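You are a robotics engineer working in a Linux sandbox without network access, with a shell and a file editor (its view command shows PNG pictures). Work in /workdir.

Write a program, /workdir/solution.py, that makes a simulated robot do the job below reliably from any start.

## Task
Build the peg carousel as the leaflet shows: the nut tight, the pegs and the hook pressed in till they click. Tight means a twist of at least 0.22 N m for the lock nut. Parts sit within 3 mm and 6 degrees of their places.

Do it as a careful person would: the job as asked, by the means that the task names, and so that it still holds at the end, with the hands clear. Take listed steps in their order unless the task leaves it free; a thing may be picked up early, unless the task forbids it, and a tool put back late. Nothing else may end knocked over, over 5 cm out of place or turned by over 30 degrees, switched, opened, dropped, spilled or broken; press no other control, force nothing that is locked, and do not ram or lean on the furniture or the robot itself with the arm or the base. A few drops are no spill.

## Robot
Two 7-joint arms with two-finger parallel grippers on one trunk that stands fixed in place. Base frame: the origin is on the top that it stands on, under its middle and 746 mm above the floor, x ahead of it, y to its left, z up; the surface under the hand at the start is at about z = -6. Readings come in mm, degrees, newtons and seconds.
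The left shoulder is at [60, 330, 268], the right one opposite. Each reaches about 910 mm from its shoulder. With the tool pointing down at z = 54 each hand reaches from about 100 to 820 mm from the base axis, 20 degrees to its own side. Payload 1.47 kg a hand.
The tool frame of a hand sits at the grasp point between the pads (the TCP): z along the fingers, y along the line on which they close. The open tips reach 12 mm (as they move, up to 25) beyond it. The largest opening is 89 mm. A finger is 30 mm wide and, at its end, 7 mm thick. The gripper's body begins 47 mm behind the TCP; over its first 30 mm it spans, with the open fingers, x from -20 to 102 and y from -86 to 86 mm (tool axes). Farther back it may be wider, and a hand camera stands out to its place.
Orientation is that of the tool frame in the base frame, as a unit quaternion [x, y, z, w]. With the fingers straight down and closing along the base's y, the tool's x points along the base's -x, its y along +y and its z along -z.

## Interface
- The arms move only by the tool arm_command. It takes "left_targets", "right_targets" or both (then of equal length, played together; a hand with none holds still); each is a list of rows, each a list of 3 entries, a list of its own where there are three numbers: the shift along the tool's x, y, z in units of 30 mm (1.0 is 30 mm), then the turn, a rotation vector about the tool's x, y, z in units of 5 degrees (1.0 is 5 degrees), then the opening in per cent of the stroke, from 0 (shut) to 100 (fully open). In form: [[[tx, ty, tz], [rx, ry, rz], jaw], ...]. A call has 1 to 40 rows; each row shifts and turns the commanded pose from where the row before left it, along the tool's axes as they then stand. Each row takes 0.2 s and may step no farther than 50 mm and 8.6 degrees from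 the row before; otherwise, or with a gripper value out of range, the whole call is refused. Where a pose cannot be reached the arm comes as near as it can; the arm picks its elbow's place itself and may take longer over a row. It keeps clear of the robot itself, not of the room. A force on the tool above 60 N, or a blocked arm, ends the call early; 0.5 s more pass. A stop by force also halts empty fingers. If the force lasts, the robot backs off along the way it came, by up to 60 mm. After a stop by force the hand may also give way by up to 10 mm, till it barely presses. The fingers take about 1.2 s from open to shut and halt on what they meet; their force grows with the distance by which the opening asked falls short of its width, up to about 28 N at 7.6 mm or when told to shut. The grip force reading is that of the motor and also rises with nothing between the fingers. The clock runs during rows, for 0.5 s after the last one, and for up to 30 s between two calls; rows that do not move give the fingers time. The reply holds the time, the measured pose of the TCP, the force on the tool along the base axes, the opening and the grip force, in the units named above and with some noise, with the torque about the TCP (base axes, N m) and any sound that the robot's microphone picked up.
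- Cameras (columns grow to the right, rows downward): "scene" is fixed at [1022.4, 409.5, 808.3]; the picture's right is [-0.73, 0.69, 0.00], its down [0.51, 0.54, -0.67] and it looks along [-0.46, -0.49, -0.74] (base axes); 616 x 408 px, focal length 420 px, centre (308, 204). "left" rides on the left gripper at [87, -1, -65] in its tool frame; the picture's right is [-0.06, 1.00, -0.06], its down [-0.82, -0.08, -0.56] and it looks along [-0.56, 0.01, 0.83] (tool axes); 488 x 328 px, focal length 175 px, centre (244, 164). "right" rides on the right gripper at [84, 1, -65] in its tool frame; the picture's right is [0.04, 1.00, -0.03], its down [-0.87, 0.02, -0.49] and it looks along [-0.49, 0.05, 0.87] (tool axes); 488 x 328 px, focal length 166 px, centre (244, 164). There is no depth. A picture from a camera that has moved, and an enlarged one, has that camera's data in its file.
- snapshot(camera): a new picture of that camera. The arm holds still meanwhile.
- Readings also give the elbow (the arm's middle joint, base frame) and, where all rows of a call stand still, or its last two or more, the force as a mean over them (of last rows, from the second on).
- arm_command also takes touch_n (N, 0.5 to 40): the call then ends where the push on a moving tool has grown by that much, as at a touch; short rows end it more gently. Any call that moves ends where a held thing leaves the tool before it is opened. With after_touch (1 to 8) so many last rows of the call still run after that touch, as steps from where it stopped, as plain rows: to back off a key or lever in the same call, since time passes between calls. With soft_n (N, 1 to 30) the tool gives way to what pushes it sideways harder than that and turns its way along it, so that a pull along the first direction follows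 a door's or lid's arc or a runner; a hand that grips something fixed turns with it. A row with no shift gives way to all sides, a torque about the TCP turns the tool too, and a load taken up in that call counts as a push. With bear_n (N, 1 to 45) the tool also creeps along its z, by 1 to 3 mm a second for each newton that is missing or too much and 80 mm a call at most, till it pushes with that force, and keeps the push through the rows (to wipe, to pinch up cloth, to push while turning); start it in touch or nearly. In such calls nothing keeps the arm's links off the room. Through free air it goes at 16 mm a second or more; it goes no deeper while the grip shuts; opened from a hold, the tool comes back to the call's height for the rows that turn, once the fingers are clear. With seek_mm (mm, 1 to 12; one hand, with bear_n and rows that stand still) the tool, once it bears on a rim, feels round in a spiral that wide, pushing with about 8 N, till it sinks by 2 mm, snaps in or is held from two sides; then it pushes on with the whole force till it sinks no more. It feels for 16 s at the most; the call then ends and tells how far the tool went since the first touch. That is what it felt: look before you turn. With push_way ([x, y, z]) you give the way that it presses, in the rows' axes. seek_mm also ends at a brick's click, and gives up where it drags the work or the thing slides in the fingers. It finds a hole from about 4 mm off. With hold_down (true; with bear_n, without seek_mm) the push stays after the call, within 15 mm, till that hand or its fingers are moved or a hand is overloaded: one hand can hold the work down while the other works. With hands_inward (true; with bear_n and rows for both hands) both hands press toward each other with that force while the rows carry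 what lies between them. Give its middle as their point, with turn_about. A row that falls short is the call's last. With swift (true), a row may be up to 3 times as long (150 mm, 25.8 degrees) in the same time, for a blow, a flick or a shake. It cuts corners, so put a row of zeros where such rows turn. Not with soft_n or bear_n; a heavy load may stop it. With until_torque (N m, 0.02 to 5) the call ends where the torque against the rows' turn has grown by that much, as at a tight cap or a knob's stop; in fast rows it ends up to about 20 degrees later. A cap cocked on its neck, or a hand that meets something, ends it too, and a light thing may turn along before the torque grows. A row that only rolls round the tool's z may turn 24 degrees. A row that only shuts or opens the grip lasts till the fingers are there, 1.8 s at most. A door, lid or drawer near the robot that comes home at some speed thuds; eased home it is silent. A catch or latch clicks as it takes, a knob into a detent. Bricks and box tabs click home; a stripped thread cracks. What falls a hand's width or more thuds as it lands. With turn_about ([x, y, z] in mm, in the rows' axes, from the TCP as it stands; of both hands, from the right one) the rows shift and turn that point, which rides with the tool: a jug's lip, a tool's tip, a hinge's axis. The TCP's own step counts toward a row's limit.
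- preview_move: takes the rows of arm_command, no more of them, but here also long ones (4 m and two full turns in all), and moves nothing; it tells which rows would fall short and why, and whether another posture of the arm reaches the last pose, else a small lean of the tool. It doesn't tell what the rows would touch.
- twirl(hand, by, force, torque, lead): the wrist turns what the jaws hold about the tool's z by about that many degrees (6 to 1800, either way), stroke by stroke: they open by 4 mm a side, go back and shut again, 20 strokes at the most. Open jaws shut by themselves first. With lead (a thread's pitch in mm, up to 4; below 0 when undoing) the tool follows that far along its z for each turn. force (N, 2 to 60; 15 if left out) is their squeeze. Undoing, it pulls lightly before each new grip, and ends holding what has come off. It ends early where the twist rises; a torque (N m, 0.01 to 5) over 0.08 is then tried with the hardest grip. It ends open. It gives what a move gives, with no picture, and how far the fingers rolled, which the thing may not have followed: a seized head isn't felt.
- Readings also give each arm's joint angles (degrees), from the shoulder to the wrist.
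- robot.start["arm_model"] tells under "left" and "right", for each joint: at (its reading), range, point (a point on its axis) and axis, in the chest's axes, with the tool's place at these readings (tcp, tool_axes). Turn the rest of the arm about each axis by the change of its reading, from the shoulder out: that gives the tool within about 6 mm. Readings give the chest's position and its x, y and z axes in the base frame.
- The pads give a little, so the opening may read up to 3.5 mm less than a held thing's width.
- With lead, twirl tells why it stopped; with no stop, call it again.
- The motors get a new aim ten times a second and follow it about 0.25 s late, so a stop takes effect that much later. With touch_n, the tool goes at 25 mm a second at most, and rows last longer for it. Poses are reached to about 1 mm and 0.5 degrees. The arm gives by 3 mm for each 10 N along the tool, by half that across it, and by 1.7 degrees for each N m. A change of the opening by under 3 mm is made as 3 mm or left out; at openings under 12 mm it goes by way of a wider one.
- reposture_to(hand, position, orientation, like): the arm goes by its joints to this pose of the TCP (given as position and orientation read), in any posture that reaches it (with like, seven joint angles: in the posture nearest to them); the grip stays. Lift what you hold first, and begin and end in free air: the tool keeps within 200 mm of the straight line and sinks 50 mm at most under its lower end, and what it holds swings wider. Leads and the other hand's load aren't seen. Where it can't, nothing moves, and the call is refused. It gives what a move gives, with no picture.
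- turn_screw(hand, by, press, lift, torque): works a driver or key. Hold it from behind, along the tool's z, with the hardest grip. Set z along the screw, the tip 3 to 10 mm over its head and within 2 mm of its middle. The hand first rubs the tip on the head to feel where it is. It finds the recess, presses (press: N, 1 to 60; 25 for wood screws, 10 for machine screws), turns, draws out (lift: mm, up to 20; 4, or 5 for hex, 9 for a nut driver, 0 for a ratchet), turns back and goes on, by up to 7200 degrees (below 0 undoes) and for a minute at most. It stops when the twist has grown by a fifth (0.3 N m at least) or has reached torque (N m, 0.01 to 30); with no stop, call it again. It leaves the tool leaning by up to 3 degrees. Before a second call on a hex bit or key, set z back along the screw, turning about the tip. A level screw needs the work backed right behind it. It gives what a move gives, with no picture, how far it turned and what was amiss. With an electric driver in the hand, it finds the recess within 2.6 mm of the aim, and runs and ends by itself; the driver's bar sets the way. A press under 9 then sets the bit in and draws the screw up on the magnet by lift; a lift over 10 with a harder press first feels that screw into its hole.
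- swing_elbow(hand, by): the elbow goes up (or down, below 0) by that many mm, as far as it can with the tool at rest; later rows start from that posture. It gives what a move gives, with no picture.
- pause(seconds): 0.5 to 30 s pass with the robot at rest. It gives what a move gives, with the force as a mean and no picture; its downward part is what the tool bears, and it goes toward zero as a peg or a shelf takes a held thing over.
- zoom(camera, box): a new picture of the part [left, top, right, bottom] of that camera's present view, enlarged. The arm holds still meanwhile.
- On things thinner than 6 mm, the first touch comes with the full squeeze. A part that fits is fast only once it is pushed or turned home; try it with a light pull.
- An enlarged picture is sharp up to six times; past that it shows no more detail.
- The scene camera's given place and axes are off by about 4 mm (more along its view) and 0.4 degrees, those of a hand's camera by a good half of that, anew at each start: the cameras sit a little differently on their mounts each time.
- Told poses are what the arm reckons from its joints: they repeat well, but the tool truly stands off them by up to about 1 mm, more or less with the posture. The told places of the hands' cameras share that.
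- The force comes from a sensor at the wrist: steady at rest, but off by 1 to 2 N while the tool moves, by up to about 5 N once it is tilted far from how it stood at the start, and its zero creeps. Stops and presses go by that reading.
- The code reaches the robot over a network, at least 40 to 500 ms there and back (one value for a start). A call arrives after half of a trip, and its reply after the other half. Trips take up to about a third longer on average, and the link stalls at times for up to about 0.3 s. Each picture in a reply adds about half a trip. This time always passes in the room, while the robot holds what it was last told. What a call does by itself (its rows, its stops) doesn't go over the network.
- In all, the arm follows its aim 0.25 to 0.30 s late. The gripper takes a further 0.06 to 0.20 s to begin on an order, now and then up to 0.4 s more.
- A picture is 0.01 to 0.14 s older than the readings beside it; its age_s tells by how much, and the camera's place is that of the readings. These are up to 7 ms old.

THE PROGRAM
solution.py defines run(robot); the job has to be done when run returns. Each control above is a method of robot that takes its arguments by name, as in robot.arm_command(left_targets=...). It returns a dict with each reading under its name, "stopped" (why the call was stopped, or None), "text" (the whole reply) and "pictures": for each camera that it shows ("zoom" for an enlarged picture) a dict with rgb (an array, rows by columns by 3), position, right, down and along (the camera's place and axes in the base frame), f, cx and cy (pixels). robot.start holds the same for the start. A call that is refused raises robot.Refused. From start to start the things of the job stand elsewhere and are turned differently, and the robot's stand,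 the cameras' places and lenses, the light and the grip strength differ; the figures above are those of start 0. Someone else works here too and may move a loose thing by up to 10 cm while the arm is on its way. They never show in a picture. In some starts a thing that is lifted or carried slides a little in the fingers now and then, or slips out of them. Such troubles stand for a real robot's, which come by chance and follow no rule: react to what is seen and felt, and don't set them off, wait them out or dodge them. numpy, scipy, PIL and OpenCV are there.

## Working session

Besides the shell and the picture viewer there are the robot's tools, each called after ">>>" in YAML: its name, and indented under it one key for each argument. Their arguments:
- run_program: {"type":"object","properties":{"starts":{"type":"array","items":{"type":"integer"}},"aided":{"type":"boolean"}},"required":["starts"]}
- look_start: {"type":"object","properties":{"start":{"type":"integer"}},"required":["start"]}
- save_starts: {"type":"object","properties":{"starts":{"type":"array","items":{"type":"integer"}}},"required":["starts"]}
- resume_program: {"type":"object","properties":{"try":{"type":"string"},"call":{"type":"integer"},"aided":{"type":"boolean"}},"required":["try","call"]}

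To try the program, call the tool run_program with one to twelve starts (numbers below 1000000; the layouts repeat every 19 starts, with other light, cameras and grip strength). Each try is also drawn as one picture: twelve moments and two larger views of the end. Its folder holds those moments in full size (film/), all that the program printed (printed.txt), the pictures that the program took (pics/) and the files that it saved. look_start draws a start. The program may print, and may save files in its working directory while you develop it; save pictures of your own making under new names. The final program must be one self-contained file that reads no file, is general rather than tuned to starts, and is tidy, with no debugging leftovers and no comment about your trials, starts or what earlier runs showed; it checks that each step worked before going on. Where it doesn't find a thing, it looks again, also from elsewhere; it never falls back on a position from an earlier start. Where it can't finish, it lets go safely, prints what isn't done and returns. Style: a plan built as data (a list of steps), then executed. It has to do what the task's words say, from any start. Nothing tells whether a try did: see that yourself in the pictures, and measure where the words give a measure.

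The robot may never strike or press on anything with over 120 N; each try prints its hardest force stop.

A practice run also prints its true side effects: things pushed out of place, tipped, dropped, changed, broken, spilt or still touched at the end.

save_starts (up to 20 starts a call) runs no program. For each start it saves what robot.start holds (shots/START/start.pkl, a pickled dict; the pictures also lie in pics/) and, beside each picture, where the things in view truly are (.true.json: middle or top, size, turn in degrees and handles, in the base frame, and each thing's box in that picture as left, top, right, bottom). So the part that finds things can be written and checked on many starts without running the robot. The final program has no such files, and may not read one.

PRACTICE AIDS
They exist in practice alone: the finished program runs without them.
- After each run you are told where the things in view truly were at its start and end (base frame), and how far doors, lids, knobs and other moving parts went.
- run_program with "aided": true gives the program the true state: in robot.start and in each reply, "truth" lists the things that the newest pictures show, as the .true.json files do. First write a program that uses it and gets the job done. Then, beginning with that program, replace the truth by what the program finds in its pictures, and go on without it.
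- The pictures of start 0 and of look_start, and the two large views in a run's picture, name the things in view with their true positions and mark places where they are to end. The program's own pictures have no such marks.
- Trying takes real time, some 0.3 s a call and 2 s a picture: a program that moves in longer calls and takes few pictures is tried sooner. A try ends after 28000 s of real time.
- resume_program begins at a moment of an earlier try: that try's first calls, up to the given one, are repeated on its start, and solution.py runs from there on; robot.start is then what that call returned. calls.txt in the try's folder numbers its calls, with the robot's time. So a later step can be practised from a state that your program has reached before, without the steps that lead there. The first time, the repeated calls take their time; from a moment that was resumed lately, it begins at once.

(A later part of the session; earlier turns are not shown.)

>>> run_program:
  starts: [57,58,64,68,71,73,75,46,63,74,67,59]
  aided: true

```text
start 57: the program ran to its end; ended at 2358 s after 1448 calls; force stops 0; side effects: none; picture: runs/025_start57/film.png
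truly, at the start (base frame, mm): carousel arm middle [629.0, -293.0, 20.0], turned 86.0 degrees; carousel arm middle [657.0, -101.0, 11.0], turned 84.0 degrees; carousel arm middle [572.0, -192.0, 19.0], turned -118.0 degrees; carousel arm middle [503.0, -284.0, 20.0], turned 86.0 degrees; carousel arm middle [372.0, -361.0, -1.0], turned 143.0 degrees; carousel arm middle [537.0, -400.0, 5.0], turned -3.0 degrees; hanging peg middle [707.0, 224.0, 8.0], turned 47.0 degrees; hanging peg middle [548.0, 208.0, 45.0], turned 79.0 degrees; hanging peg middle [635.0, 236.0, 14.0], turned -80.0 degrees; hanging peg middle [552.0, 256.0, 45.0], turned 139.0 degrees; hanging peg middle [598.0, 253.0, 45.0], turned 70.0 degrees; hanging peg middle [503.0, 212.0, 45.0], turned 83.0 degrees; hanging peg middle [506.0, 260.0, 45.0], turned -81.0 degrees; hanging peg middle [453.0, 167.0, 45.0], turned 89.0 degrees; hanging peg middle [594.0, 205.0, 45.0], turned 45.0 degrees; hanging peg middle [545.0, 161.0, 45.0], turned -171.0 degrees
truly, at the end (base frame, mm): carousel arm middle [507.0, -102.0, 62.0], turned -119.0 degrees; carousel arm middle [579.0, -103.0, 62.0], turned -61.0 degrees; carousel arm middle [616.0, -41.0, 62.0], turned -1.0 degrees; carousel arm middle [471.0, -38.0, 62.0], turned 179.0 degrees; carousel arm middle [507.0, 24.0, 62.0], turned 121.0 degrees; carousel arm middle [582.0, 23.0, 62.0], turned 59.0 degrees; hanging peg middle [509.0, -100.0, 53.0], turned -35.0 degrees; hanging peg middle [614.0, -41.0, 53.0], turned 7.0 degrees; hanging peg middle [578.0, -100.0, 53.0], turned 128.0 degrees; hanging peg middle [508.0, 21.0, 53.0], turned 69.0 degrees; hanging peg middle [474.0, -38.0, 53.0], turned 29.0 degrees; hanging peg middle [580.0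, 20.0, 53.0], turned 72.0 degrees; hanging peg middle [604.0, 59.0, 53.0], turned -136.0 degrees; hanging peg middle [428.0, -37.0, 53.0], turned 18.0 degrees; hanging peg middle [600.0, -140.0, 53.0], turned -42.0 degrees; hanging peg middle [485.0, 61.0, 53.0], turned 162.0 degrees
FAILED 38
end 2936 s 1448 calls

start 58: the program ran to its end; ended at 2759 s after 1758 calls; force stops 0; side effects: none; picture: runs/025_start58/film.png
truly, at the start (base frame, mm): carousel arm middle [586.0, -306.0, 19.0], turned 86.0 degrees; carousel arm middle [687.0, -115.0, 1.0], turned 109.0 degrees; carousel arm middle [544.0, -245.0, 17.0], turned 81.0 degrees; carousel arm middle [503.0, -238.0, 17.0], turned 81.0 degrees; carousel arm middle [555.0, -136.0, 7.0], turned 16.0 degrees; carousel arm middle [420.0, -225.0, 17.0], turned 81.0 degrees; hanging peg middle [628.0, 193.0, 41.0], turned 174.0 degrees; hanging peg middle [553.0, 303.0, 41.0], turned 66.0 degrees; hanging peg middle [492.0, 216.0, 41.0], turned -50.0 degrees; hanging peg middle [670.0, 217.0, 10.0], turned 2.0 degrees; hanging peg middle [771.0, 276.0, -2.0], turned 176.0 degrees; hanging peg middle [499.0, 168.0, 10.0], turned 177.0 degrees; hanging peg middle [465.0, 314.0, 5.0], turned -173.0 degrees; hanging peg middle [538.0, 208.0, 41.0], turned 22.0 degrees; hanging peg middle [695.0, 273.0, 10.0], turned 83.0 degrees; hanging peg middle [598.0, 296.0, 41.0], turned -159.0 degrees
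truly, at the end (base frame, mm): carousel arm middle [511.0, 51.0, 59.0], turned 136.0 degrees; carousel arm middle [633.0, 22.0, 59.0], turned 16.0 degrees; carousel arm middle [616.0, -49.0, 59.0], turned -43.0 degrees; carousel arm middle [494.0, -20.0, 59.0], turned -163.0 degrees; carousel arm middle [580.0, 72.0, 59.0], turned 77.0 degrees; carousel arm middle [546.0, -70.0, 59.0], turned -103.0 degrees; hanging peg middle [614.0, -47.0, 49.0], turned 124.0 degrees; hanging peg middle [630.0, 21.0, 49.0], turned 75.0 degrees; hanging peg middle [496.0, -19.0, 49.0], turned -57.0 degrees; hanging peg middle [513.0, 49.0, 50.0], turned 43.0 degrees; hanging peg middle [771.0, 276.0, -2.0], turned 176.0 degrees; hanging peg middle [547.0, -67.0, 49.0], turned 82.0 degrees; hanging peg middle [536.0, -111.0, 51.0], turned -55.0 degrees; hanging peg middle [590.0, 114.0, 49.0], turned 20.0 degrees; hanging peg middle [647.0, -78.0, 51.0], turned 15.0 degrees; hanging peg middle [479.0, 81.0, 49.0], turned 166.0 degrees
FAILED 17
23 1.000000e+00]]), width=66, is_round=False, cost=2)], spins=range(0, 360, 15), entry=54, bed=<<run_path>.Shape object at 0x7fefb606dd30>, lean=45), 0)

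FAILED 23
30 1.000000e+00]]), width=66, is_round=False, cost=2)], spins=range(0, 360, 15), entry=54, bed=<<run_path>.Shape object at 0x7fefb606dd30>, lean=45), 0)

FAILED 30
31 1.000000e+00]]), width=66, is_round=False, cost=2)], spins=range(0, 360, 15), entry=54, bed=<<run_path>.Shape object at 0x7fefb606dd30>, lean=45), 0)

FAILED 31
32 1.000000e+00]]), width=66, is_round=False, cost=2)], spins=range(0, 360, 15), entry=54, bed=<<run_path>.Shape object at 0x7fefb606dd30>, lean=45), 0)

FAILED 32
end 3452 s 1758 calls

start 64: the program ran to its end; ended at 2593 s after 1507 calls; force stops 0; side effects: none; picture: runs/025_start64/film.png
truly, at the start (base frame, mm): carousel arm middle [702.0, -79.0, 3.0], turned 133.0 degrees; carousel arm middle [703.0, -235.0, 4.0], turned 174.0 degrees; carousel arm middle [600.0, -139.0, 19.0], turned 99.0 degrees; carousel arm middle [558.0, -145.0, 19.0], turned 99.0 degrees; carousel arm middle [532.0, -28.0, 10.0], turned 30.0 degrees; carousel arm middle [449.0, -210.0, 4.0], turned -100.0 degrees; hanging peg middle [445.0, 337.0, 44.0], turned -6.0 degrees; hanging peg middle [407.0, 283.0, 44.0], turned -106.0 degrees; hanging peg middle [453.0, 290.0, 44.0], turned -69.0 degrees; hanging peg middle [498.0, 297.0, 44.0], turned -160.0 degrees; hanging peg middle [483.0, 392.0, 44.0], turned 66.0 degrees; hanging peg middle [536.0, 351.0, 44.0], turned 29.0 degrees; hanging peg middle [392.0, 377.0, 44.0], turned -6.0 degrees; hanging peg middle [438.0, 385.0, 44.0], turned -42.0 degrees; hanging peg middle [400.0, 330.0, 44.0], turned 108.0 degrees; hanging peg middle [529.0, 399.0, 44.0], turned 45.0 degrees
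truly, at the end (base frame, mm): carousel arm middle [504.0, 164.0, 61.0], turned 121.0 degrees; carousel arm middle [577.0, 164.0, 61.0], turned 60.0 degrees; carousel arm middle [505.0, 38.0, 61.0], turned -118.0 degrees; carousel arm middle [578.0, 39.0, 61.0], turned -58.0 degrees; carousel arm middle [468.0, 101.0, 61.0], turned -179.0 degrees; carousel arm middle [613.0, 102.0, 61.0], turned 1.0 degrees; hanging peg middle [576.0, 162.0, 52.0], turned -89.0 degrees; hanging peg middle [576.0, 41.0, 52.0], turned 142.0 degrees; hanging peg middle [505.0, 162.0, 52.0], turned -138.0 degrees; hanging peg middle [471.0, 101.0, 52.0], turned 146.0 degrees; hanging peg middle [611.0, 102.0, 52.0], turned 15.0 degrees; hanging peg middle [507.0, 40.0, 52.0], turned -24.0 degrees; hanging peg middle [657.0, 103.0, 52.0], turned -118.0 degrees; hanging peg middle [481.0, 201.0, 52.0], turned -80.0 degrees; hanging peg middle [425.0, 100.0, 52.0], turned 56.0 degrees; hanging peg middle [601.0, 2.0, 52.0], turned -52.0 degrees
FAILED 38
end 3285 s 1507 calls

start 68: the program ran to its end; ended at 2869 s after 1767 calls; force stops 0; side effects: none; picture: runs/025_start68/film.png
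truly, at the start (base frame, mm): carousel arm middle [537.0, -374.0, 26.0], turned 57.0 degrees; carousel arm middle [517.0, -522.0, 8.0], turned -22.0 degrees; carousel arm middle [481.0, -362.0, 26.0], turned 76.0 degrees; carousel arm middle [635.0, -208.0, 10.0], turned 42.0 degrees; carousel arm middle [383.0, -421.0, 26.0], turned 77.0 degrees; carousel arm middle [337.0, -354.0, 25.0], turned 59.0 degrees; hanging peg middle [417.0, 97.0, 14.0], turned -126.0 degrees; hanging peg middle [562.0, 134.0, 50.0], turned 172.0 degrees; hanging peg middle [496.0, 51.0, 50.0], turned 161.0 degrees; hanging peg middle [507.0, 97.0, 50.0], turned -123.0 degrees; hanging peg middle [451.0, 61.0, 50.0], turned 165.0 degrees; hanging peg middle [692.0, 105.0, 19.0], turned -13.0 degrees; hanging peg middle [473.0, 154.0, 50.0], turned 28.0 degrees; hanging peg middle [607.0, 124.0, 50.0], turned -125.0 degrees; hanging peg middle [518.0, 144.0, 50.0], turned 100.0 degrees; hanging peg middle [541.0, 40.0, 50.0], turned 11.0 degrees
truly, at the end (base frame, mm): carousel arm middle [519.0, -230.0, 68.0], turned -81.0 degrees; carousel arm middle [565.0, -112.0, 68.0], turned 40.0 degrees; carousel arm middle [450.0, -200.0, 68.0], turned -144.0 degrees; carousel arm middle [576.0, -186.0, 68.0], turned -22.0 degrees; carousel arm middle [499.0, -86.0, 68.0], turned 98.0 degrees; carousel arm middle [441.0, -131.0, 68.0], turned 159.0 degrees; hanging peg middle [452.0, -199.0, 58.0], turned 61.0 degrees; hanging peg middle [444.0, -132.0, 58.0], turned 89.0 degrees; hanging peg middle [573.0, -185.0, 58.0], turned -146.0 degrees; hanging peg middle [499.0, -89.0, 58.0], turned 169.0 degrees; hanging peg middle [519.0, -227.0, 58.0], turned 125.0 degrees; hanging peg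 middle [563.0, -114.0, 58.0], turned -54.0 degrees; hanging peg middle [616.0, -202.0, 58.0], turned -41.0 degrees; hanging peg middle [401.0, -115.0, 58.0], turned 152.0 degrees; hanging peg middle [599.0, -85.0, 58.0], turned 78.0 degrees; hanging peg middle [493.0, -43.0, 58.0], turned -43.0 degrees
FAILED 38
end 3551 s 1767 calls

start 71: the program did not end by itself; ended at 84 s after 65 calls; force stops 0; side effects: none; picture: runs/025_start71/film.png
truly, at the start (base frame, mm): carousel arm middle [640.0, 50.0, 5.0], turned 26.0 degrees; carousel arm middle [622.0, -79.0, 17.0], turned 104.0 degrees; carousel arm middle [708.0, -114.0, 8.0], turned -22.0 degrees; carousel arm middle [541.0, -99.0, 17.0], turned 104.0 degrees; carousel arm middle [464.0, -209.0, 1.0], turned 21.0 degrees; carousel arm middle [449.0, -74.0, 17.0], turned 46.0 degrees; hanging peg middle [432.0, 383.0, 42.0], turned -51.0 degrees; hanging peg middle [372.0, 276.0, 10.0], turned -177.0 degrees; hanging peg middle [399.0, 326.0, 42.0], turned 79.0 degrees; hanging peg middle [530.0, 418.0, 10.0], turned 162.0 degrees; hanging peg middle [466.0, 441.0, 42.0], turned 86.0 degrees; hanging peg middle [388.0, 372.0, 42.0], turned 41.0 degrees; hanging peg middle [332.0, 408.0, 42.0], turned -79.0 degrees; hanging peg middle [354.0, 315.0, 42.0], turned 104.0 degrees; hanging peg middle [477.0, 394.0, 42.0], turned 137.0 degrees; hanging peg middle [559.0, 327.0, 10.0], turned 4.0 degrees
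truly, at the end (base frame, mm): carousel arm middle [640.0, 50.0, 5.0], turned 26.0 degrees; carousel arm middle [622.0, -79.0, 17.0], turned 104.0 degrees; carousel arm middle [708.0, -114.0, 8.0], turned -22.0 degrees; carousel arm middle [541.0, -99.0, 17.0], turned 104.0 degrees; carousel arm middle [464.0, -209.0, 1.0], turned 21.0 degrees; carousel arm middle [449.0, -74.0, 17.0], turned 46.0 degrees; hanging peg middle [432.0, 383.0, 42.0], turned -51.0 degrees; hanging peg middle [372.0, 276.0, 10.0], turned -177.0 degrees; hanging peg middle [399.0, 326.0, 42.0], turned 79.0 degrees; hanging peg middle [530.0, 418.0, 10.0], turned 162.0 degrees; hanging peg middle [466.0, 441.0, 42.0], turned 86.0 degrees; hanging peg middle [388.0, 372.0, 42.0], turned 41.0 degrees; hanging peg middle [332.0, 408.0, 42.0], turned -79.0 degrees; hanging peg middle [354.0, 315.0, 42.0], turned 104.0 degrees; hanging peg middle [477.0, 394.0, 42.0], turned 137.0 degrees; hanging peg middle [559.0, 327.0, 10.0], turned 4.0 degrees

start 73: the program ran to its end; ended at 2550 s after 1410 calls; force stops 0; side effects: none; picture: runs/025_start73/film.png
truly, at the start (base frame, mm): carousel arm middle [550.0, -342.0, 22.0], turned 85.0 degrees; carousel arm middle [508.0, -338.0, 22.0], turned 85.0 degrees; carousel arm middle [466.0, -334.0, 22.0], turned 85.0 degrees; carousel arm middle [508.0, -447.0, 8.0], turned -8.0 degrees; carousel arm middle [400.0, -221.0, 12.0], turned -32.0 degrees; carousel arm middle [340.0, -322.0, 22.0], turned 85.0 degrees; hanging peg middle [388.0, 170.0, 46.0], turned -78.0 degrees; hanging peg middle [484.0, 209.0, 46.0], turned 121.0 degrees; hanging peg middle [429.0, 118.0, 46.0], turned 87.0 degrees; hanging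 peg middle [480.0, 161.0, 46.0], turned 169.0 degrees; hanging peg middle [600.0, 110.0, 15.0], turned -118.0 degrees; hanging peg middle [623.0, 174.0, 15.0], turned 98.0 degrees; hanging peg middle [392.0, 218.0, 46.0], turned -179.0 degrees; hanging peg middle [525.0, 63.0, 15.0], turned -9.0 degrees; hanging peg middle [438.0, 213.0, 46.0], turned 156.0 degrees; hanging peg middle [434.0, 165.0, 46.0], turned 168.0 degrees
truly, at the end (base frame, mm): carousel arm middle [442.0, -154.0, 64.0], turned -110.0 degrees; carousel arm middle [514.0, -143.0, 64.0], turned -51.0 degrees; carousel arm middle [397.0, -98.0, 64.0], turned -170.0 degrees; carousel arm middle [496.0, -19.0, 64.0], turned 68.0 degrees; carousel arm middle [423.0, -30.0, 64.0], turned 128.0 degrees; carousel arm middle [540.0, -76.0, 64.0], turned 9.0 degrees; hanging peg middle [399.0, -98.0, 54.0], turned -154.0 degrees; hanging peg middle [425.0, -32.0, 54.0], turned 61.0 degrees; hanging peg middle [495.0, -22.0, 54.0], turned 87.0 degrees; hanging peg middle [538.0, -76.0, 54.0], turned 155.0 degrees; hanging peg middle [443.0, -152.0, 54.0], turned -30.0 degrees; hanging peg middle [512.0, -141.0, 54.0], turned 128.0 degrees; hanging peg middle [354.0, -105.0, 54.0], turned 134.0 degrees; hanging peg middle [427.0, -195.0, 54.0], turned -8.0 degrees; hanging peg middle [512.0, 21.0, 54.0], turned 156.0 degrees; hanging peg middle [397.0, 4.0, 54.0], turned 152.0 degrees
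FAILED 38
end 3114 s 1410 calls

start 75: the program did not end by itself; ended at 82 s after 65 calls; force stops 0; side effects: none; picture: runs/025_start75/film.png
truly, at the start (base frame, mm): carousel arm middle [649.0, -289.0, 26.0], turned 91.0 degrees; carousel arm middle [676.0, -139.0, 10.0], turned -165.0 degrees; carousel arm middle [578.0, -239.0, 26.0], turned -114.0 degrees; carousel arm middle [470.0, -195.0, 16.0], turned 170.0 degrees; carousel arm middle [481.0, -293.0, 26.0], turned 91.0 degrees; carousel arm middle [439.0, -293.0, 26.0], turned 91.0 degrees; hanging peg middle [429.0, 201.0, 50.0], turned 24.0 degrees; hanging peg middle [474.0, 250.0, 50.0], turned -62.0 degrees; hanging peg middle [520.0, 251.0, 50.0], turned -170.0 degrees; hanging peg middle [522.0, 155.0, 50.0], turned 1.0 degrees; hanging peg middle [566.0, 252.0, 50.0], turned -145.0 degrees; hanging peg middle [604.0, 218.0, 19.0], turned 124.0 degrees; hanging peg middle [476.0, 154.0, 50.0], turned 25.0 degrees; hanging peg middle [600.0, 252.0, 19.0], turned -108.0 degrees; hanging peg middle [364.0, 127.0, 7.0], turned -1.0 degrees; hanging peg middle [428.0, 249.0, 50.0], turned 22.0 degrees
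truly, at the end (base frame, mm): carousel arm middle [649.0, -289.0, 26.0], turned 91.0 degrees; carousel arm middle [676.0, -139.0, 10.0], turned -165.0 degrees; carousel arm middle [578.0, -239.0, 26.0], turned -114.0 degrees; carousel arm middle [470.0, -195.0, 16.0], turned 170.0 degrees; carousel arm middle [481.0, -293.0, 26.0], turned 91.0 degrees; carousel arm middle [439.0, -293.0, 26.0], turned 91.0 degrees; hanging peg middle [429.0, 201.0, 50.0], turned 24.0 degrees; hanging peg middle [474.0, 250.0, 50.0], turned -62.0 degrees; hanging peg middle [520.0, 251.0, 50.0], turned -170.0 degrees; hanging peg middle [522.0, 155.0, 50.0], turned 1.0 degrees; hanging peg middle [566.0, 252.0, 50.0], turned -145.0 degrees; hanging peg middle [604.0, 218.0, 19.0], turned 124.0 degrees; hanging peg middle [476.0, 154.0, 50.0], turned 25.0 degrees; hanging peg middle [600.0, 252.0, 19.0], turned -108.0 degrees; hanging peg middle [364.0, 127.0, 7.0], turned -1.0 degrees; hanging peg middle [428.0, 249.0, 50.0], turned 22.0 degrees

start 46: the program ran to its end; ended at 1802 s after 1012 calls; force stops 0; side effects: none; picture: runs/025_start46/film.png
truly, at the start (base frame, mm): carousel arm middle [608.0, -309.0, 26.0], turned -103.0 degrees; carousel arm middle [566.0, -280.0, 26.0], turned 85.0 degrees; carousel arm middle [525.0, -276.0, 26.0], turned 85.0 degrees; carousel arm middle [483.0, -272.0, 26.0], turned 85.0 degrees; carousel arm middle [468.0, -163.0, 16.0], turned -9.0 degrees; carousel arm middle [407.0, -249.0, 26.0], turned 67.0 degrees; hanging peg middle [417.0, 216.0, 19.0], turned -88.0 degrees; hanging peg middle [643.0, 170.0, 19.0], turned 134.0 degrees; hanging peg middle [578.0, 167.0, 51.0], turned 156.0 degrees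; hanging peg middle [491.0, 223.0, 51.0], turned 111.0 degrees; hanging peg middle [587.0, 263.0, 51.0], turned 8.0 degrees; hanging peg middle [582.0, 215.0, 51.0], turned 147.0 degrees; hanging peg middle [449.0, 275.0, 51.0], turned 17.0 degrees; hanging peg middle [532.0, 171.0, 51.0], turned -116.0 degrees; hanging peg middle [441.0, 180.0, 51.0], turned 149.0 degrees; hanging peg middle [633.0, 212.0, 19.0], turned 11.0 degrees
truly, at the end (base frame, mm): carousel arm middle [544.0, 42.0, 68.0], turned 76.0 degrees; carousel arm middle [508.0, -99.0, 68.0], turned -103.0 degrees; carousel arm middle [578.0, -79.0, 68.0], turned -43.0 degrees; carousel arm middle [456.0, -49.0, 68.0], turned -163.0 degrees; carousel arm middle [596.0, -9.0, 68.0], turned 16.0 degrees; carousel arm middle [473.0, 22.0, 68.0], turned 137.0 degrees; hanging peg middle [576.0, -77.0, 59.0], turned -79.0 degrees; hanging peg middle [509.0, -96.0, 59.0], turned 118.0 degrees; hanging peg middle [458.0, -48.0, 59.0], turned 142.0 degrees; hanging peg middle [543.0, 39.0, 59.0], turned 75.0 degrees; hanging peg middle [475.0, 20.0, 59.0], turned -45.0 degrees; hanging peg middle [593.0, -9.0, 59.0], turned 94.0 degrees; hanging peg middle [414.0, -62.0, 59.0], turned -4.0 degrees; hanging peg middle [637.0, 4.0, 59.0], turned -124.0 degrees; hanging peg middle [610.0, -108.0, 59.0], turned 21.0 degrees; hanging peg middle [498.0, -141.0, 59.0], turned 80.0 degrees
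end 2506 s 1012 calls

start 63: the program ran to its end; ended at 1779 s after 894 calls; force stops 0; side effects: none; picture: runs/025_start63/film.png
truly, at the start (base frame, mm): carousel arm middle [552.0, -433.0, 18.0], turned 69.0 degrees; carousel arm middle [505.0, -371.0, 20.0], turned 75.0 degrees; carousel arm middle [508.0, -249.0, 10.0], turned 163.0 degrees; carousel arm middle [301.0, -437.0, 5.0], turned -3.0 degrees; carousel arm middle [415.0, -418.0, 19.0], turned 3.0 degrees; carousel arm middle [398.0, -205.0, 10.0], turned 98.0 degrees; hanging peg middle [469.0, 150.0, 44.0], turned 68.0 degrees; hanging peg middle [591.0, 68.0, 44.0], turned -111.0 degrees; hanging peg middle [526.0, 184.0, 44.0], turned 24.0 degrees; hanging peg middle [482.0, 196.0, 44.0], turned 74.0 degrees; hanging peg middle [615.0, 161.0, 44.0], turned 134.0 degrees; hanging peg middle [658.0, 67.0, 13.0], turned -124.0 degrees; hanging peg middle [546.0, 80.0, 44.0], turned 139.0 degrees; hanging peg middle [502.0, 91.0, 44.0], turned -155.0 degrees; hanging peg middle [567.0, 31.0, 13.0], turned 165.0 degrees; hanging peg middle [599.0, 119.0, 13.0], turned 112.0 degrees
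truly, at the end (base frame, mm): carousel arm middle [571.0, -267.0, 9.0], turned 14.0 degrees; carousel arm middle [487.0, -197.0, 71.0], turned -99.0 degrees; carousel arm middle [439.0, -152.0, 61.0], turned -157.0 degrees; carousel arm middle [301.0, -437.0, 5.0], turned -3.0 degrees; carousel arm middle [572.0, -95.0, 61.0], turned 23.0 degrees; carousel arm middle [564.0, -167.0, 61.0], turned -37.0 degrees; hanging peg middle [469.0, 142.0, 44.0], turned 68.0 degrees; hanging peg middle [589.0, 61.0, 44.0], turned -111.0 degrees; hanging peg middle [525.0, 177.0, 44.0], turned 24.0 degrees; hanging peg middle [481.0, 189.0, 44.0], turned 74.0 degrees; hanging peg middle [614.0, 154.0, 44.0], turned 134.0 degrees; hanging peg middle [657.0, 59.0, 13.0], turned -124.0 degrees; hanging peg middle [545.0, 73.0, 44.0], turned 139.0 degrees; hanging peg middle [501.0, 84.0, 44.0], turned -155.0 degrees; hanging peg middle [566.0, 24.0, 13.0], turned 165.0 degrees; hanging peg middle [598.0, 111.0, 13.0], turned 112.0 degrees
FAILED 7
end 2877 s 894 calls

start 74: the program ran to its end; ended at 2405 s after 1438 calls; force stops 0; side effects: none; picture: runs/025_start74/film.png
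truly, at the start (base frame, mm): carousel arm middle [610.0, -273.0, 21.0], turned 88.0 degrees; carousel arm middle [568.0, -271.0, 21.0], turned 88.0 degrees; carousel arm middle [494.0, -203.0, 16.0], turned 98.0 degrees; carousel arm middle [633.0, -163.0, 6.0], turned 29.0 degrees; carousel arm middle [439.0, -257.0, 20.0], turned 138.0 degrees; carousel arm middle [391.0, -320.0, 21.0], turned 77.0 degrees; hanging peg middle [466.0, 180.0, 45.0], turned 58.0 degrees; hanging peg middle [516.0, 274.0, 45.0], turned 19.0 degrees; hanging peg middle [514.0, 226.0, 45.0], turned -4.0 degrees; hanging peg middle [424.0, 277.0, 45.0], turned 10.0 degrees; hanging peg middle [600.0, 175.0, 14.0], turned -120.0 degrees; hanging peg middle [562.0, 272.0, 45.0], turned -133.0 degrees; hanging peg middle [420.0, 181.0, 45.0], turned -84.0 degrees; hanging peg middle [396.0, 147.0, 14.0], turned -75.0 degrees; hanging peg middle [422.0, 229.0, 45.0], turned -1.0 degrees; hanging peg middle [512.0, 178.0, 45.0], turned 97.0 degrees
truly, at the end (base frame, mm): carousel arm middle [482.0, -88.0, 63.0], turned -117.0 degrees; carousel arm middle [553.0, -86.0, 63.0], turned -59.0 degrees; carousel arm middle [478.0, 38.0, 63.0], turned 123.0 degrees; carousel arm middle [589.0, -23.0, 63.0], turned 1.0 degrees; carousel arm middle [444.0, -24.0, 63.0], turned -179.0 degrees; carousel arm middle [552.0, 40.0, 63.0], turned 61.0 degrees; hanging peg middle [507.0, 48.0, 15.0], turned -109.0 degrees; hanging peg middle [479.0, 36.0, 54.0], turned -133.0 degrees; hanging peg middle [586.0, -23.0, 54.0], turned -31.0 degrees; hanging peg middle [446.0, -24.0, 54.0], turned -77.0 degrees; hanging peg middle [552.0, -84.0, 54.0], turned -48.0 degrees; hanging peg middle [483.0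, -85.0, 54.0], turned 163.0 degrees; hanging peg middle [400.0, -25.0, 55.0], turned 123.0 degrees; hanging peg middle [632.0, -22.0, 54.0], turned -65.0 degrees; hanging peg middle [575.0, -123.0, 55.0], turned 170.0 degrees; hanging peg middle [455.0, 75.0, 54.0], turned -72.0 degrees
FAILED 17
23 1.000000e+00]]), width=66, is_round=False, cost=2)], spins=range(0, 360, 15), entry=54, bed=<<run_path>.Shape object at 0x7f18577d9d30>, lean=45), 0)

FAILED 23
30 1.000000e+00]]), width=66, is_round=False, cost=2)], spins=range(0, 360, 15), entry=54, bed=<<run_path>.Shape object at 0x7f18577d9d30>, lean=45), 0)

FAILED 30
31 1.000000e+00]]), width=66, is_round=False, cost=2)], spins=range(0, 360, 15), entry=54, bed=<<run_path>.Shape object at 0x7f18577d9d30>, lean=45), 0)

FAILED 31
32 1.000000e+00]]), width=66, is_round=False, cost=2)], spins=range(0, 360, 15), entry=54, bed=<<run_path>.Shape object at 0x7f18577d9d30>, lean=45), 0)

FAILED 32
FAILED 38
end 3117 s 1438 calls

start 67: the program ran to its end; ended at 2178 s after 1459 calls; force stops 0; side effects: none; picture: runs/025_start67/film.png
truly, at the start (base frame, mm): carousel arm middle [568.0, -237.0, 24.0], turned 79.0 degrees; carousel arm middle [527.0, -229.0, 24.0], turned 79.0 degrees; carousel arm middle [485.0, -221.0, 24.0], turned 79.0 degrees; carousel arm middle [444.0, -213.0, 24.0], turned 79.0 degrees; carousel arm middle [403.0, -206.0, 24.0], turned 79.0 degrees; carousel arm middle [362.0, -198.0, 24.0], turned 79.0 degrees; hanging peg middle [582.0, 215.0, 49.0], turned -7.0 degrees; hanging peg middle [510.0, 326.0, 49.0], turned 39.0 degrees; hanging peg middle [546.0, 270.0, 49.0], turned -164.0 degrees; hanging peg middle [537.0, 223.0, 49.0], turned 180.0 degrees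; hanging peg middle [464.0, 335.0, 49.0], turned 70.0 degrees; hanging peg middle [634.0, 297.0, 17.0], turned -99.0 degrees; hanging peg middle [600.0, 309.0, 49.0], turned -30.0 degrees; hanging peg middle [437.0, 203.0, 17.0], turned 139.0 degrees; hanging peg middle [651.0, 222.0, 17.0], turned 13.0 degrees; hanging peg middle [492.0, 232.0, 49.0], turned -78.0 degrees
truly, at the end (base frame, mm): carousel arm middle [461.0, -28.0, 66.0], turned -132.0 degrees; carousel arm middle [532.0, -45.0, 66.0], turned -73.0 degrees; carousel arm middle [441.0, 43.0, 66.0], turned 166.0 degrees; carousel arm middle [562.0, 77.0, 66.0], turned 46.0 degrees; carousel arm middle [582.0, 6.0, 66.0], turned -15.0 degrees; carousel arm middle [491.0, 95.0, 66.0], turned 107.0 degrees; hanging peg middle [463.0, -26.0, 57.0], turned -54.0 degrees; hanging peg middle [492.0, 92.0, 57.0], turned -53.0 degrees; hanging peg middle [579.0, 7.0, 57.0], turned 118.0 degrees; hanging peg middle [444.0, 43.0, 57.0], turned 131.0 degrees; hanging peg middle [531.0, -42.0, 57.0], turned 6.0 degrees; hanging peg middle [561.0, 75.0, 57.0], turned 163.0 degrees; hanging peg middle [399.0, 54.0, 57.0], turned -138.0 degrees; hanging peg middle [545.0, -86.0, 57.0], turned -122.0 degrees; hanging peg middle [432.0, -60.0, 57.0], turned -47.0 degrees; hanging peg middle [593.0, 108.0, 57.0], turned -110.0 degrees
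FAILED 38
end 2821 s 1459 calls

start 59: the program did not end by itself; ended at 76 s after 65 calls; force stops 0; side effects: none; picture: runs/025_start59/film.png
truly, at the start (base frame, mm): carousel arm middle [563.0, -134.0, 25.0], turned -98.0 degrees; carousel arm middle [516.0, -100.0, 25.0], turned 77.0 degrees; carousel arm middle [475.0, -91.0, 25.0], turned 77.0 degrees; carousel arm middle [457.0, 9.0, 16.0], turned -19.0 degrees; carousel arm middle [393.0, -72.0, 25.0], turned 77.0 degrees; carousel arm middle [352.0, -63.0, 25.0], turned 77.0 degrees; hanging peg middle [552.0, 398.0, 50.0], turned 172.0 degrees; hanging peg middle [518.0, 455.0, 50.0], turned -153.0 degrees; hanging peg middle [452.0, 372.0, 50.0], turned 109.0 degrees; hanging peg middle [542.0, 351.0, 50.0], turned -13.0 degrees; hanging peg middle [608.0, 435.0, 50.0], turned 1.0 degrees; hanging peg middle [645.0, 338.0, 19.0], turned -134.0 degrees; hanging peg middle [449.0, 492.0, 18.0], turned 77.0 degrees; hanging peg middle [587.0, 341.0, 50.0], turned -106.0 degrees; hanging peg middle [636.0, 407.0, 19.0], turned -151.0 degrees; hanging peg middle [594.0, 306.0, 19.0], turned -128.0 degrees
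truly, at the end (base frame, mm): carousel arm middle [563.0, -134.0, 25.0], turned -98.0 degrees; carousel arm middle [516.0, -100.0, 25.0], turned 77.0 degrees; carousel arm middle [475.0, -91.0, 25.0], turned 77.0 degrees; carousel arm middle [457.0, 9.0, 16.0], turned -19.0 degrees; carousel arm middle [393.0, -72.0, 25.0], turned 77.0 degrees; carousel arm middle [352.0, -63.0, 25.0], turned 77.0 degrees; hanging peg middle [552.0, 398.0, 50.0], turned 172.0 degrees; hanging peg middle [518.0, 455.0, 50.0], turned -153.0 degrees; hanging peg middle [452.0, 372.0, 50.0], turned 109.0 degrees; hanging peg middle [542.0, 351.0, 50.0], turned -13.0 degrees; hanging peg middle [608.0, 435.0, 50.0], turned 1.0 degrees; hanging peg middle [645.0, 338.0, 19.0], turned -134.0 degrees; hanging peg middle [449.0, 492.0, 18.0], turned 77.0 degrees; hanging peg middle [587.0, 341.0, 50.0], turned -106.0 degrees; hanging peg middle [636.0, 407.0, 19.0], turned -151.0 degrees; hanging peg middle [594.0, 306.0, 19.0], turned -128.0 degrees
```

```bash
cd /workdir
for s in 71 75 59; do ls runs/025_start$s; cat runs/025_start$s/printed.txt | tail -5; tail -4 runs/025_start$s/log.txt | cut -c1-150; tail -2 runs/025_start$s/calls.txt | cut -c1-200; done; free -m; for s in 57 64 68 73 67 46 58; do echo == $s; grep -E "straighten" runs/025_start$s/log.txt | grep -v TROUBLE | cut -c1-120 | head -16; done
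```

```text
calls.txt
film
film.png
keeps.bin
log.txt
pics
printed.txt
solution.py
states.bin
 173   65     try arm 0.87 [-193.0 89.0 -37.0] 6 0.88 1088
 176   65     try arm 0.85 [-121.0 -130.0 -52.0] 6 0.88 1117
 179   65     try arm 0.79 [-331.0 104.0 -55.0] 7 0.86 1072
 184   65     try arm 0.75 [-310.0 -157.0 -58.0] 7 0.89 1198
64 83.3 s zoom
65 83.7 s zoom
calls.txt
film
film.png
keeps.bin
log.txt
pics
printed.txt
solution.py
states.bin
  94   65     refit arm 0.90 1042 [0.26 -0.55 0.00 0.00 -0.00 -0.24] #2
  94   65   survey ((-460, 30), (-205, 240)) #3
 106   65     try arm 0.86 [-145.0 89.0 -52.0] 7 0.89 1060
 110   65     try arm 0.81 [-100.0 -118.0 -55.0] 8 0.87 1057
64 81.3 s zoom
65 81.7 s zoom
calls.txt
film
film.png
keeps.bin
log.txt
pics
printed.txt
solution.py
states.bin
 154   65     refit arm 0.89 1069 [0.00 0.26 -0.00 -0.00 -0.00 0.24] #2
 155   65     refit arm 0.91 1045 [0.09 0.50 -0.00 0.00 -0.00 -0.03] #3
 155   65     refit arm 0.93 1015 [0.12 0.65 0.00 -0.00 0.00 -0.03] #4
 156   65   survey ((-460, 30), (-205, 240)) #5
64 75.5 s zoom
65 75.8 s zoom
               total        used        free      shared  buff/cache   available
Mem:            3984         346        3642          13         238        3638
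Swap:              0           0           0
== 57
2070  864   ==== STEP 38 straighten the arms t 1445.50
2076  871   straighten 3 right 30.00 78.21 [0.06 3.92 1.57 4.42 1.50 0.05]
2089  881   straighten 4 right 15.00 77.53 [2.11 2.62 0.20 1.18 1.15 1.97]
2106  893   straighten 5 left 0.00 77.36 [1.26 2.62 0.40 2.93 0.01 1.11]
2120  903   straighten 1 right 30.00 77.35 [0.28 3.96 1.30 3.59 0.54 0.89]
2134  914   straightened 76.81 [3.14 0.99 1.05 1.23 1.74 2.97]
2139  919   straighten 3 right 30.00 76.17 [2.27 2.01 0.79 1.76 1.00 2.42]
2150  926   straighten 4 right 0.00 75.64 [2.92 1.16 1.32 1.01 1.48 2.90]
2164  936   straighten 2 right 15.00 75.38 [0.89 3.23 0.40 2.95 0.10 1.46]
2176  944   straighten 5 left 0.00 75.03 [1.27 2.85 0.47 2.73 0.08 1.27]
2190  953   straighten 1 right 30.00 75.12 [0.24 4.25 1.40 3.71 0.75 0.90]
2206  964   straightened 74.59 [3.05 1.26 1.09 1.33 1.35 2.74]
2210  969   straighten 3 right 30.00 74.04 [2.27 1.73 0.89 1.72 0.81 2.35]
2224  978   straighten 4 right 0.00 73.61 [2.40 1.45 0.77 1.84 0.84 2.38]
2236  985   straighten 5 right 0.00 73.45 [1.40 2.19 0.09 2.84 0.01 1.16]
2249  994   straighten 1 right 30.00 73.50 [0.81 3.70 0.89 3.51 0.43 1.15]
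== 64
2310  861   ==== STEP 38 straighten the arms t 1551.10
2320  868   straighten 3 right 30.00 97.02 [2.11 4.47 3.58 6.37 5.61 5.67]
2338  880   straighten 4 left 0.00 96.03 [0.74 1.59 0.84 2.81 2.07 2.90]
2351  887   straighten 2 left 30.00 95.03 [0.76 1.61 0.37 3.25 2.35 3.81]
2369  899   straighten 5 left 0.00 94.75 [0.26 2.49 1.29 3.63 2.43 3.67]
2385  908   straighten 1 left 15.00 94.17 [1.57 1.54 0.37 2.33 1.51 2.95]
2402  916   straighten 0 left 30.00 93.81 [2.00 1.14 0.24 1.91 0.96 1.58]
2417  926   straightened 93.69 [0.51 2.41 1.37 3.33 2.25 3.02]
2422  931   straighten 3 right 30.00 93.40 [0.37 2.81 1.98 3.89 3.16 3.42]
2439  941   straighten 4 left 0.00 92.59 [0.84 1.78 0.80 2.58 1.66 2.09]
2451  948   straighten 5 left 0.00 91.91 [1.10 1.74 0.80 2.54 1.15 1.65]
2466  958   straighten 1 left 15.00 91.27 [2.05 1.09 0.15 2.27 1.44 2.22]
2479  966   straighten 0 left 30.00 90.94 [2.03 0.99 0.09 1.83 1.10 1.38]
2495  976   straightened 90.86 [0.61 2.50 1.83 3.41 2.75 2.71]
2500  981   straighten 3 right 30.00 90.59 [0.00 2.78 2.44 4.12 3.47 3.12]
2514  990   straighten 4 left 0.00 89.84 [0.70 1.60 1.02 2.55 1.74 1.87]
== 68
2592 1051   ==== STEP 38 straighten the arms t 1822.80
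2599 1058   straighten 3 right 30.00 66.81 [5.20 3.68 3.82 3.39 5.78 3.70]
2614 1068   straighten 4 right 30.00 67.14 [7.05 5.62 5.65 1.20 7.52 5.28]
2630 1079   straighten 2 right 15.00 66.39 [3.30 1.89 1.42 6.41 3.81 2.17]
2645 1088   straighten 5 right 0.00 65.82 [2.72 1.63 1.05 6.64 2.03 0.51]
2657 1095   straighten 1 right 30.00 65.57 [3.00 1.60 1.15 6.80 2.70 0.94]
2673 1106   straighten 0 left 30.00 65.24 [1.86 1.29 1.62 5.94 2.32 0.35]
2685 1115   straightened 64.81 [1.44 0.42 0.76 6.37 1.75 0.03]
2690 1120   straighten 3 right 30.00 64.28 [2.05 1.35 1.20 5.98 2.42 0.68]
2702 1127   straighten 4 right 30.00 64.67 [5.59 4.51 4.38 2.56 6.21 3.86]
2716 1136   straighten 2 right 15.00 64.01 [2.93 1.13 1.38 5.69 3.18 1.60]
2731 1145   straighten 5 right 0.00 63.36 [2.56 1.52 1.35 5.78 2.32 0.35]
2744 1155   straighten 1 right 30.00 63.20 [2.85 1.29 1.80 5.03 2.74 0.95]
2757 1165   straighten 0 right 0.00 62.69 [2.30 1.46 1.87 4.55 2.73 0.78]
2770 1173   straightened 62.24 [1.51 0.32 0.83 5.92 1.83 0.01]
2775 1178   straighten 3 right 30.00 61.73 [1.90 1.19 1.40 5.53 2.59 0.55]
== 73
2204  851   ==== STEP 38 straighten the arms t 1577.30
2210  858   straighten 3 right 30.00 79.86 [1.01 0.32 2.76 5.65 3.55 1.32]
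2227  868   straighten 4 right 15.00 79.29 [4.05 2.60 0.74 1.23 0.28 1.51]
2243  878   straighten 5 right 0.00 78.96 [3.85 3.21 0.07 1.90 0.27 1.60]
2257  885   straighten 1 right 30.00 78.61 [2.46 1.63 1.26 3.48 1.56 0.58]
2278  895   straighten 0 left 30.00 78.72 [1.31 0.84 2.68 5.17 3.11 0.53]
2292  903   straightened 78.85 [0.66 0.02 3.26 5.64 3.70 1.42]
2297  908   straighten 3 right 30.00 78.95 [0.70 0.29 3.09 5.68 3.56 1.28]
2311  916   straighten 4 right 0.00 78.26 [3.25 2.84 0.49 1.84 0.24 1.08]
2326  924   straighten 5 right 0.00 78.03 [2.96 2.48 0.16 2.15 0.37 0.92]
2341  932   straighten 1 right 30.00 77.64 [2.33 1.48 1.34 2.79 1.50 0.61]
2358  941   straighten 0 left 30.00 77.79 [0.53 0.53 2.36 4.50 2.61 0.68]
2372  948   straightened 77.84 [0.60 0.14 2.88 4.90 3.24 1.20]
2378  953   straighten 3 right 30.00 77.88 [0.69 0.20 2.83 5.01 3.26 1.47]
2393  961   straighten 4 right 30.00 77.36 [3.24 1.95 0.09 1.68 0.06 1.06]
2409  971   straighten 5 right 0.00 76.97 [3.00 2.20 0.20 1.62 0.09 1.34]
== 67
1935  816   ==== STEP 38 straighten the arms t 1270.10
1941  823   straighten 3 right 30.00 74.90 [2.14 4.29 2.96 5.97 3.55 0.28]
1954  831   straighten 4 right 30.00 74.02 [0.49 2.51 0.80 2.73 0.80 2.03]
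1972  842   straighten 2 left 30.00 73.29 [0.28 2.26 0.52 3.93 1.73 0.86]
1985  852   straighten 5 left 0.00 73.08 [0.14 1.23 0.19 3.72 1.79 0.97]
1998  862   straighten 1 left 15.00 73.12 [1.34 3.10 1.05 4.48 2.68 0.05]
2010  869   straighten 0 left 30.00 72.65 [0.85 1.67 0.15 2.67 0.49 1.98]
2021  877   straightened 72.55 [0.53 2.59 1.15 4.30 1.95 0.86]
2024  882   straighten 3 right 30.00 72.27 [0.97 3.11 1.59 4.60 2.84 0.19]
2037  892   straighten 4 right 30.00 71.80 [1.09 1.63 1.03 2.51 0.44 2.39]
2050  901   straighten 2 left 30.00 71.15 [0.38 2.52 0.76 3.99 1.69 1.13]
2062  912   straighten 5 left 0.00 70.59 [0.19 2.28 1.00 3.85 1.36 1.55]
2075  921   straighten 1 left 15.00 70.81 [1.48 3.77 2.07 5.08 2.90 0.15]
2086  928   straighten 0 left 30.00 70.28 [1.09 1.47 0.19 2.96 0.81 2.00]
2096  937   straightened 70.18 [0.48 2.63 1.22 4.39 2.18 0.92]
2100  942   straighten 3 right 30.00 69.96 [0.82 3.34 1.68 4.50 2.49 0.28]
== 46
2270  860   ==== STEP 38 straighten the arms t 1555.90
2278  868   straighten 3 right 30.00 80.87 [0.80 2.49 2.72 4.25 3.73 2.37]
2293  876   straighten 4 right 30.00 80.15 [1.54 2.35 1.87 2.35 2.37 1.72]
2311  885   straighten 2 left 30.00 79.34 [1.15 2.44 2.04 2.52 1.48 2.03]
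2328  897   straighten 5 left 0.00 78.92 [1.67 2.21 1.22 2.34 1.04 1.30]
2345  907   straighten 1 right 30.00 78.28 [1.49 2.43 1.54 2.66 1.87 1.04]
2363  918   straighten 0 left 30.00 77.96 [2.56 0.31 1.72 2.22 1.20 0.81]
2379  928   straightened 77.98 [0.42 1.38 2.36 3.35 2.23 1.82]
2384  933   straighten 3 right 30.00 77.88 [0.26 1.56 2.59 3.68 2.68 2.25]
2401  943   straighten 4 right 30.00 77.45 [1.79 0.27 0.31 1.35 0.28 0.53]
2417  952   straighten 0 left 30.00 77.28 [1.34 0.32 1.17 1.30 0.62 0.52]
2432  962   straightened 77.27 [0.02 1.44 2.25 2.76 2.19 1.90]
2437  967   straighten 3 right 30.00 77.15 [0.04 1.68 2.52 2.98 2.90 2.61]
2450  975   straighten 4 right 30.00 76.92 [0.42 1.22 1.81 1.52 1.66 1.58]
2464  984   straighten 2 right 15.00 76.66 [1.22 0.55 1.26 0.21 1.05 1.07]
2478  992   straighten 5 left 0.00 76.22 [0.97 0.61 1.67 0.84 1.14 0.74]
== 58
3326 1662   ==== STEP 38 straighten the arms t 2615.10
3331 1669   straighten 3 right 30.00 77.17 [0.86 0.99 4.45 5.45 1.06 1.79]
3341 1676   straighten 4 right 0.00 76.92 [0.07 1.22 3.44 1.67 1.69 2.70]
3355 1686   straighten 2 left 30.00 76.79 [0.27 1.33 4.13 1.90 0.01 3.19]
3369 1697   straighten 5 left 0.00 76.54 [0.72 2.10 1.96 1.13 0.36 3.43]
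3382 1707   straighten 1 left 15.00 76.76 [0.08 0.91 1.92 2.18 0.45 1.29]
3394 1716   straightened 76.79 [0.39 0.26 1.93 2.29 0.68 0.62]
3397 1721   straighten 3 right 30.00 76.77 [0.44 0.34 2.01 2.07 0.53 0.33]
3410 1730   straighten 2 left 30.00 76.64 [0.01 0.29 1.99 0.51 0.24 1.10]
3423 1739   straighten 5 left 0.00 76.51 [0.38 0.91 0.88 0.15 0.24 1.42]
3437 1748   straighten 1 left 15.00 76.35 [0.10 0.50 0.43 0.24 0.26 0.28]
3452 1758   straightened 76.36 [0.30 0.12 1.00 0.44 0.39 0.24]
```

```bash
cd /workdir; for s in 57 58 64 68 73 46 63 74 67; do echo == $s; grep -E "TROUBLE" runs/025_start$s/log.txt | grep -v "not yet straight" | cut -c6-130 | sed 's/TROUBLE//; s/set in //' | awk '{k=$0; sub(/^ *[0-9]+/,"",k); if(k!=p) print; p=k}' | head -24; done
```

```text
== 57
 345    yellow peg 1: the yellow peg has slid too far to be passed on
 366    yellow peg 1: the yellow peg has to be taken anew
1448    The carousel is built.
== 58
 234    arm 5: the arm has to be taken anew
 405    yellow peg 1: the yellow peg has to be taken anew
 504    yellow peg 4: the yellow peg slipped out of the fingers
 572    yellow peg 5: the fingers shut to 31 mm on the red peg, not 66 mm
 599    yellow peg 5: a red peg lay in the way of the yellow peg
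 712    yellow peg 6: no yellow peg is to be seen
 801    yellow peg 6: the yellow peg is no longer where it was seen
 871    yellow peg 6: no yellow peg is to be seen
 960    yellow peg 6: the yellow peg is no longer where it was seen
1030    yellow peg 6: no yellow peg is to be seen
1119    yellow peg 6: the yellow peg is no longer where it was seen
1189    yellow peg 6: no yellow peg is to be seen
1278    yellow peg 6: the yellow peg is no longer where it was seen
1758    The carousel is built.
== 64
 686    red peg 6: a hook lay in the way of the red peg
 698    red peg 6: the red peg has to be taken anew
1507    The carousel is built.
== 68
  75    arm 1: the arm has to be taken anew
 137    arm 3: the fingers shut to 0 mm on the arm, not 12 mm
 151    arm 3: the arm is no longer where it was seen
 307    free what lies under the rack: the yellow peg had to be raked out first
 462    yellow peg 1: the yellow peg does not go into its seat
 621    yellow peg 6: the left arm has no free way
 733    red peg 1: the red peg has to be taken anew
1767    The carousel is built.
== 73
1410    The carousel is built.
== 46
 347    yellow peg 1: the yellow peg has to be taken anew
1012    The carousel is built.
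== 63
 135    arm 3: the arm does not go into its seat
 151    arm 3: the right hand met something on its way
 173    arm 3: the arm does not go into its seat
 432    arm 4: the arm does not go into its seat
 533    arm 5: the arm does not go into its seat
 894    Not done: arm 5, set in arm 6, free what lies under the rack, set the lock nut on, tighten the lock nut
== 74
 259    free what lies under the rack: the yellow peg had to be raked out first
 397    yellow peg 1: the yellow peg has to be taken anew
 522    yellow peg 5: the yellow peg slipped out of the fingers
 558    yellow peg 5: a hook lay in the way of the yellow peg
 607    yellow peg 6: the fingers cannot get at the yellow peg
 921    set the hook on: the hook is no longer where it was seen
1438    The carousel is built.
== 67
 408    yellow peg 6: a hook lay in the way of the yellow peg
 421    yellow peg 6: the yellow peg has to be taken anew
 525    red peg 1: the red peg has to be taken anew
1459    The carousel is built.
```

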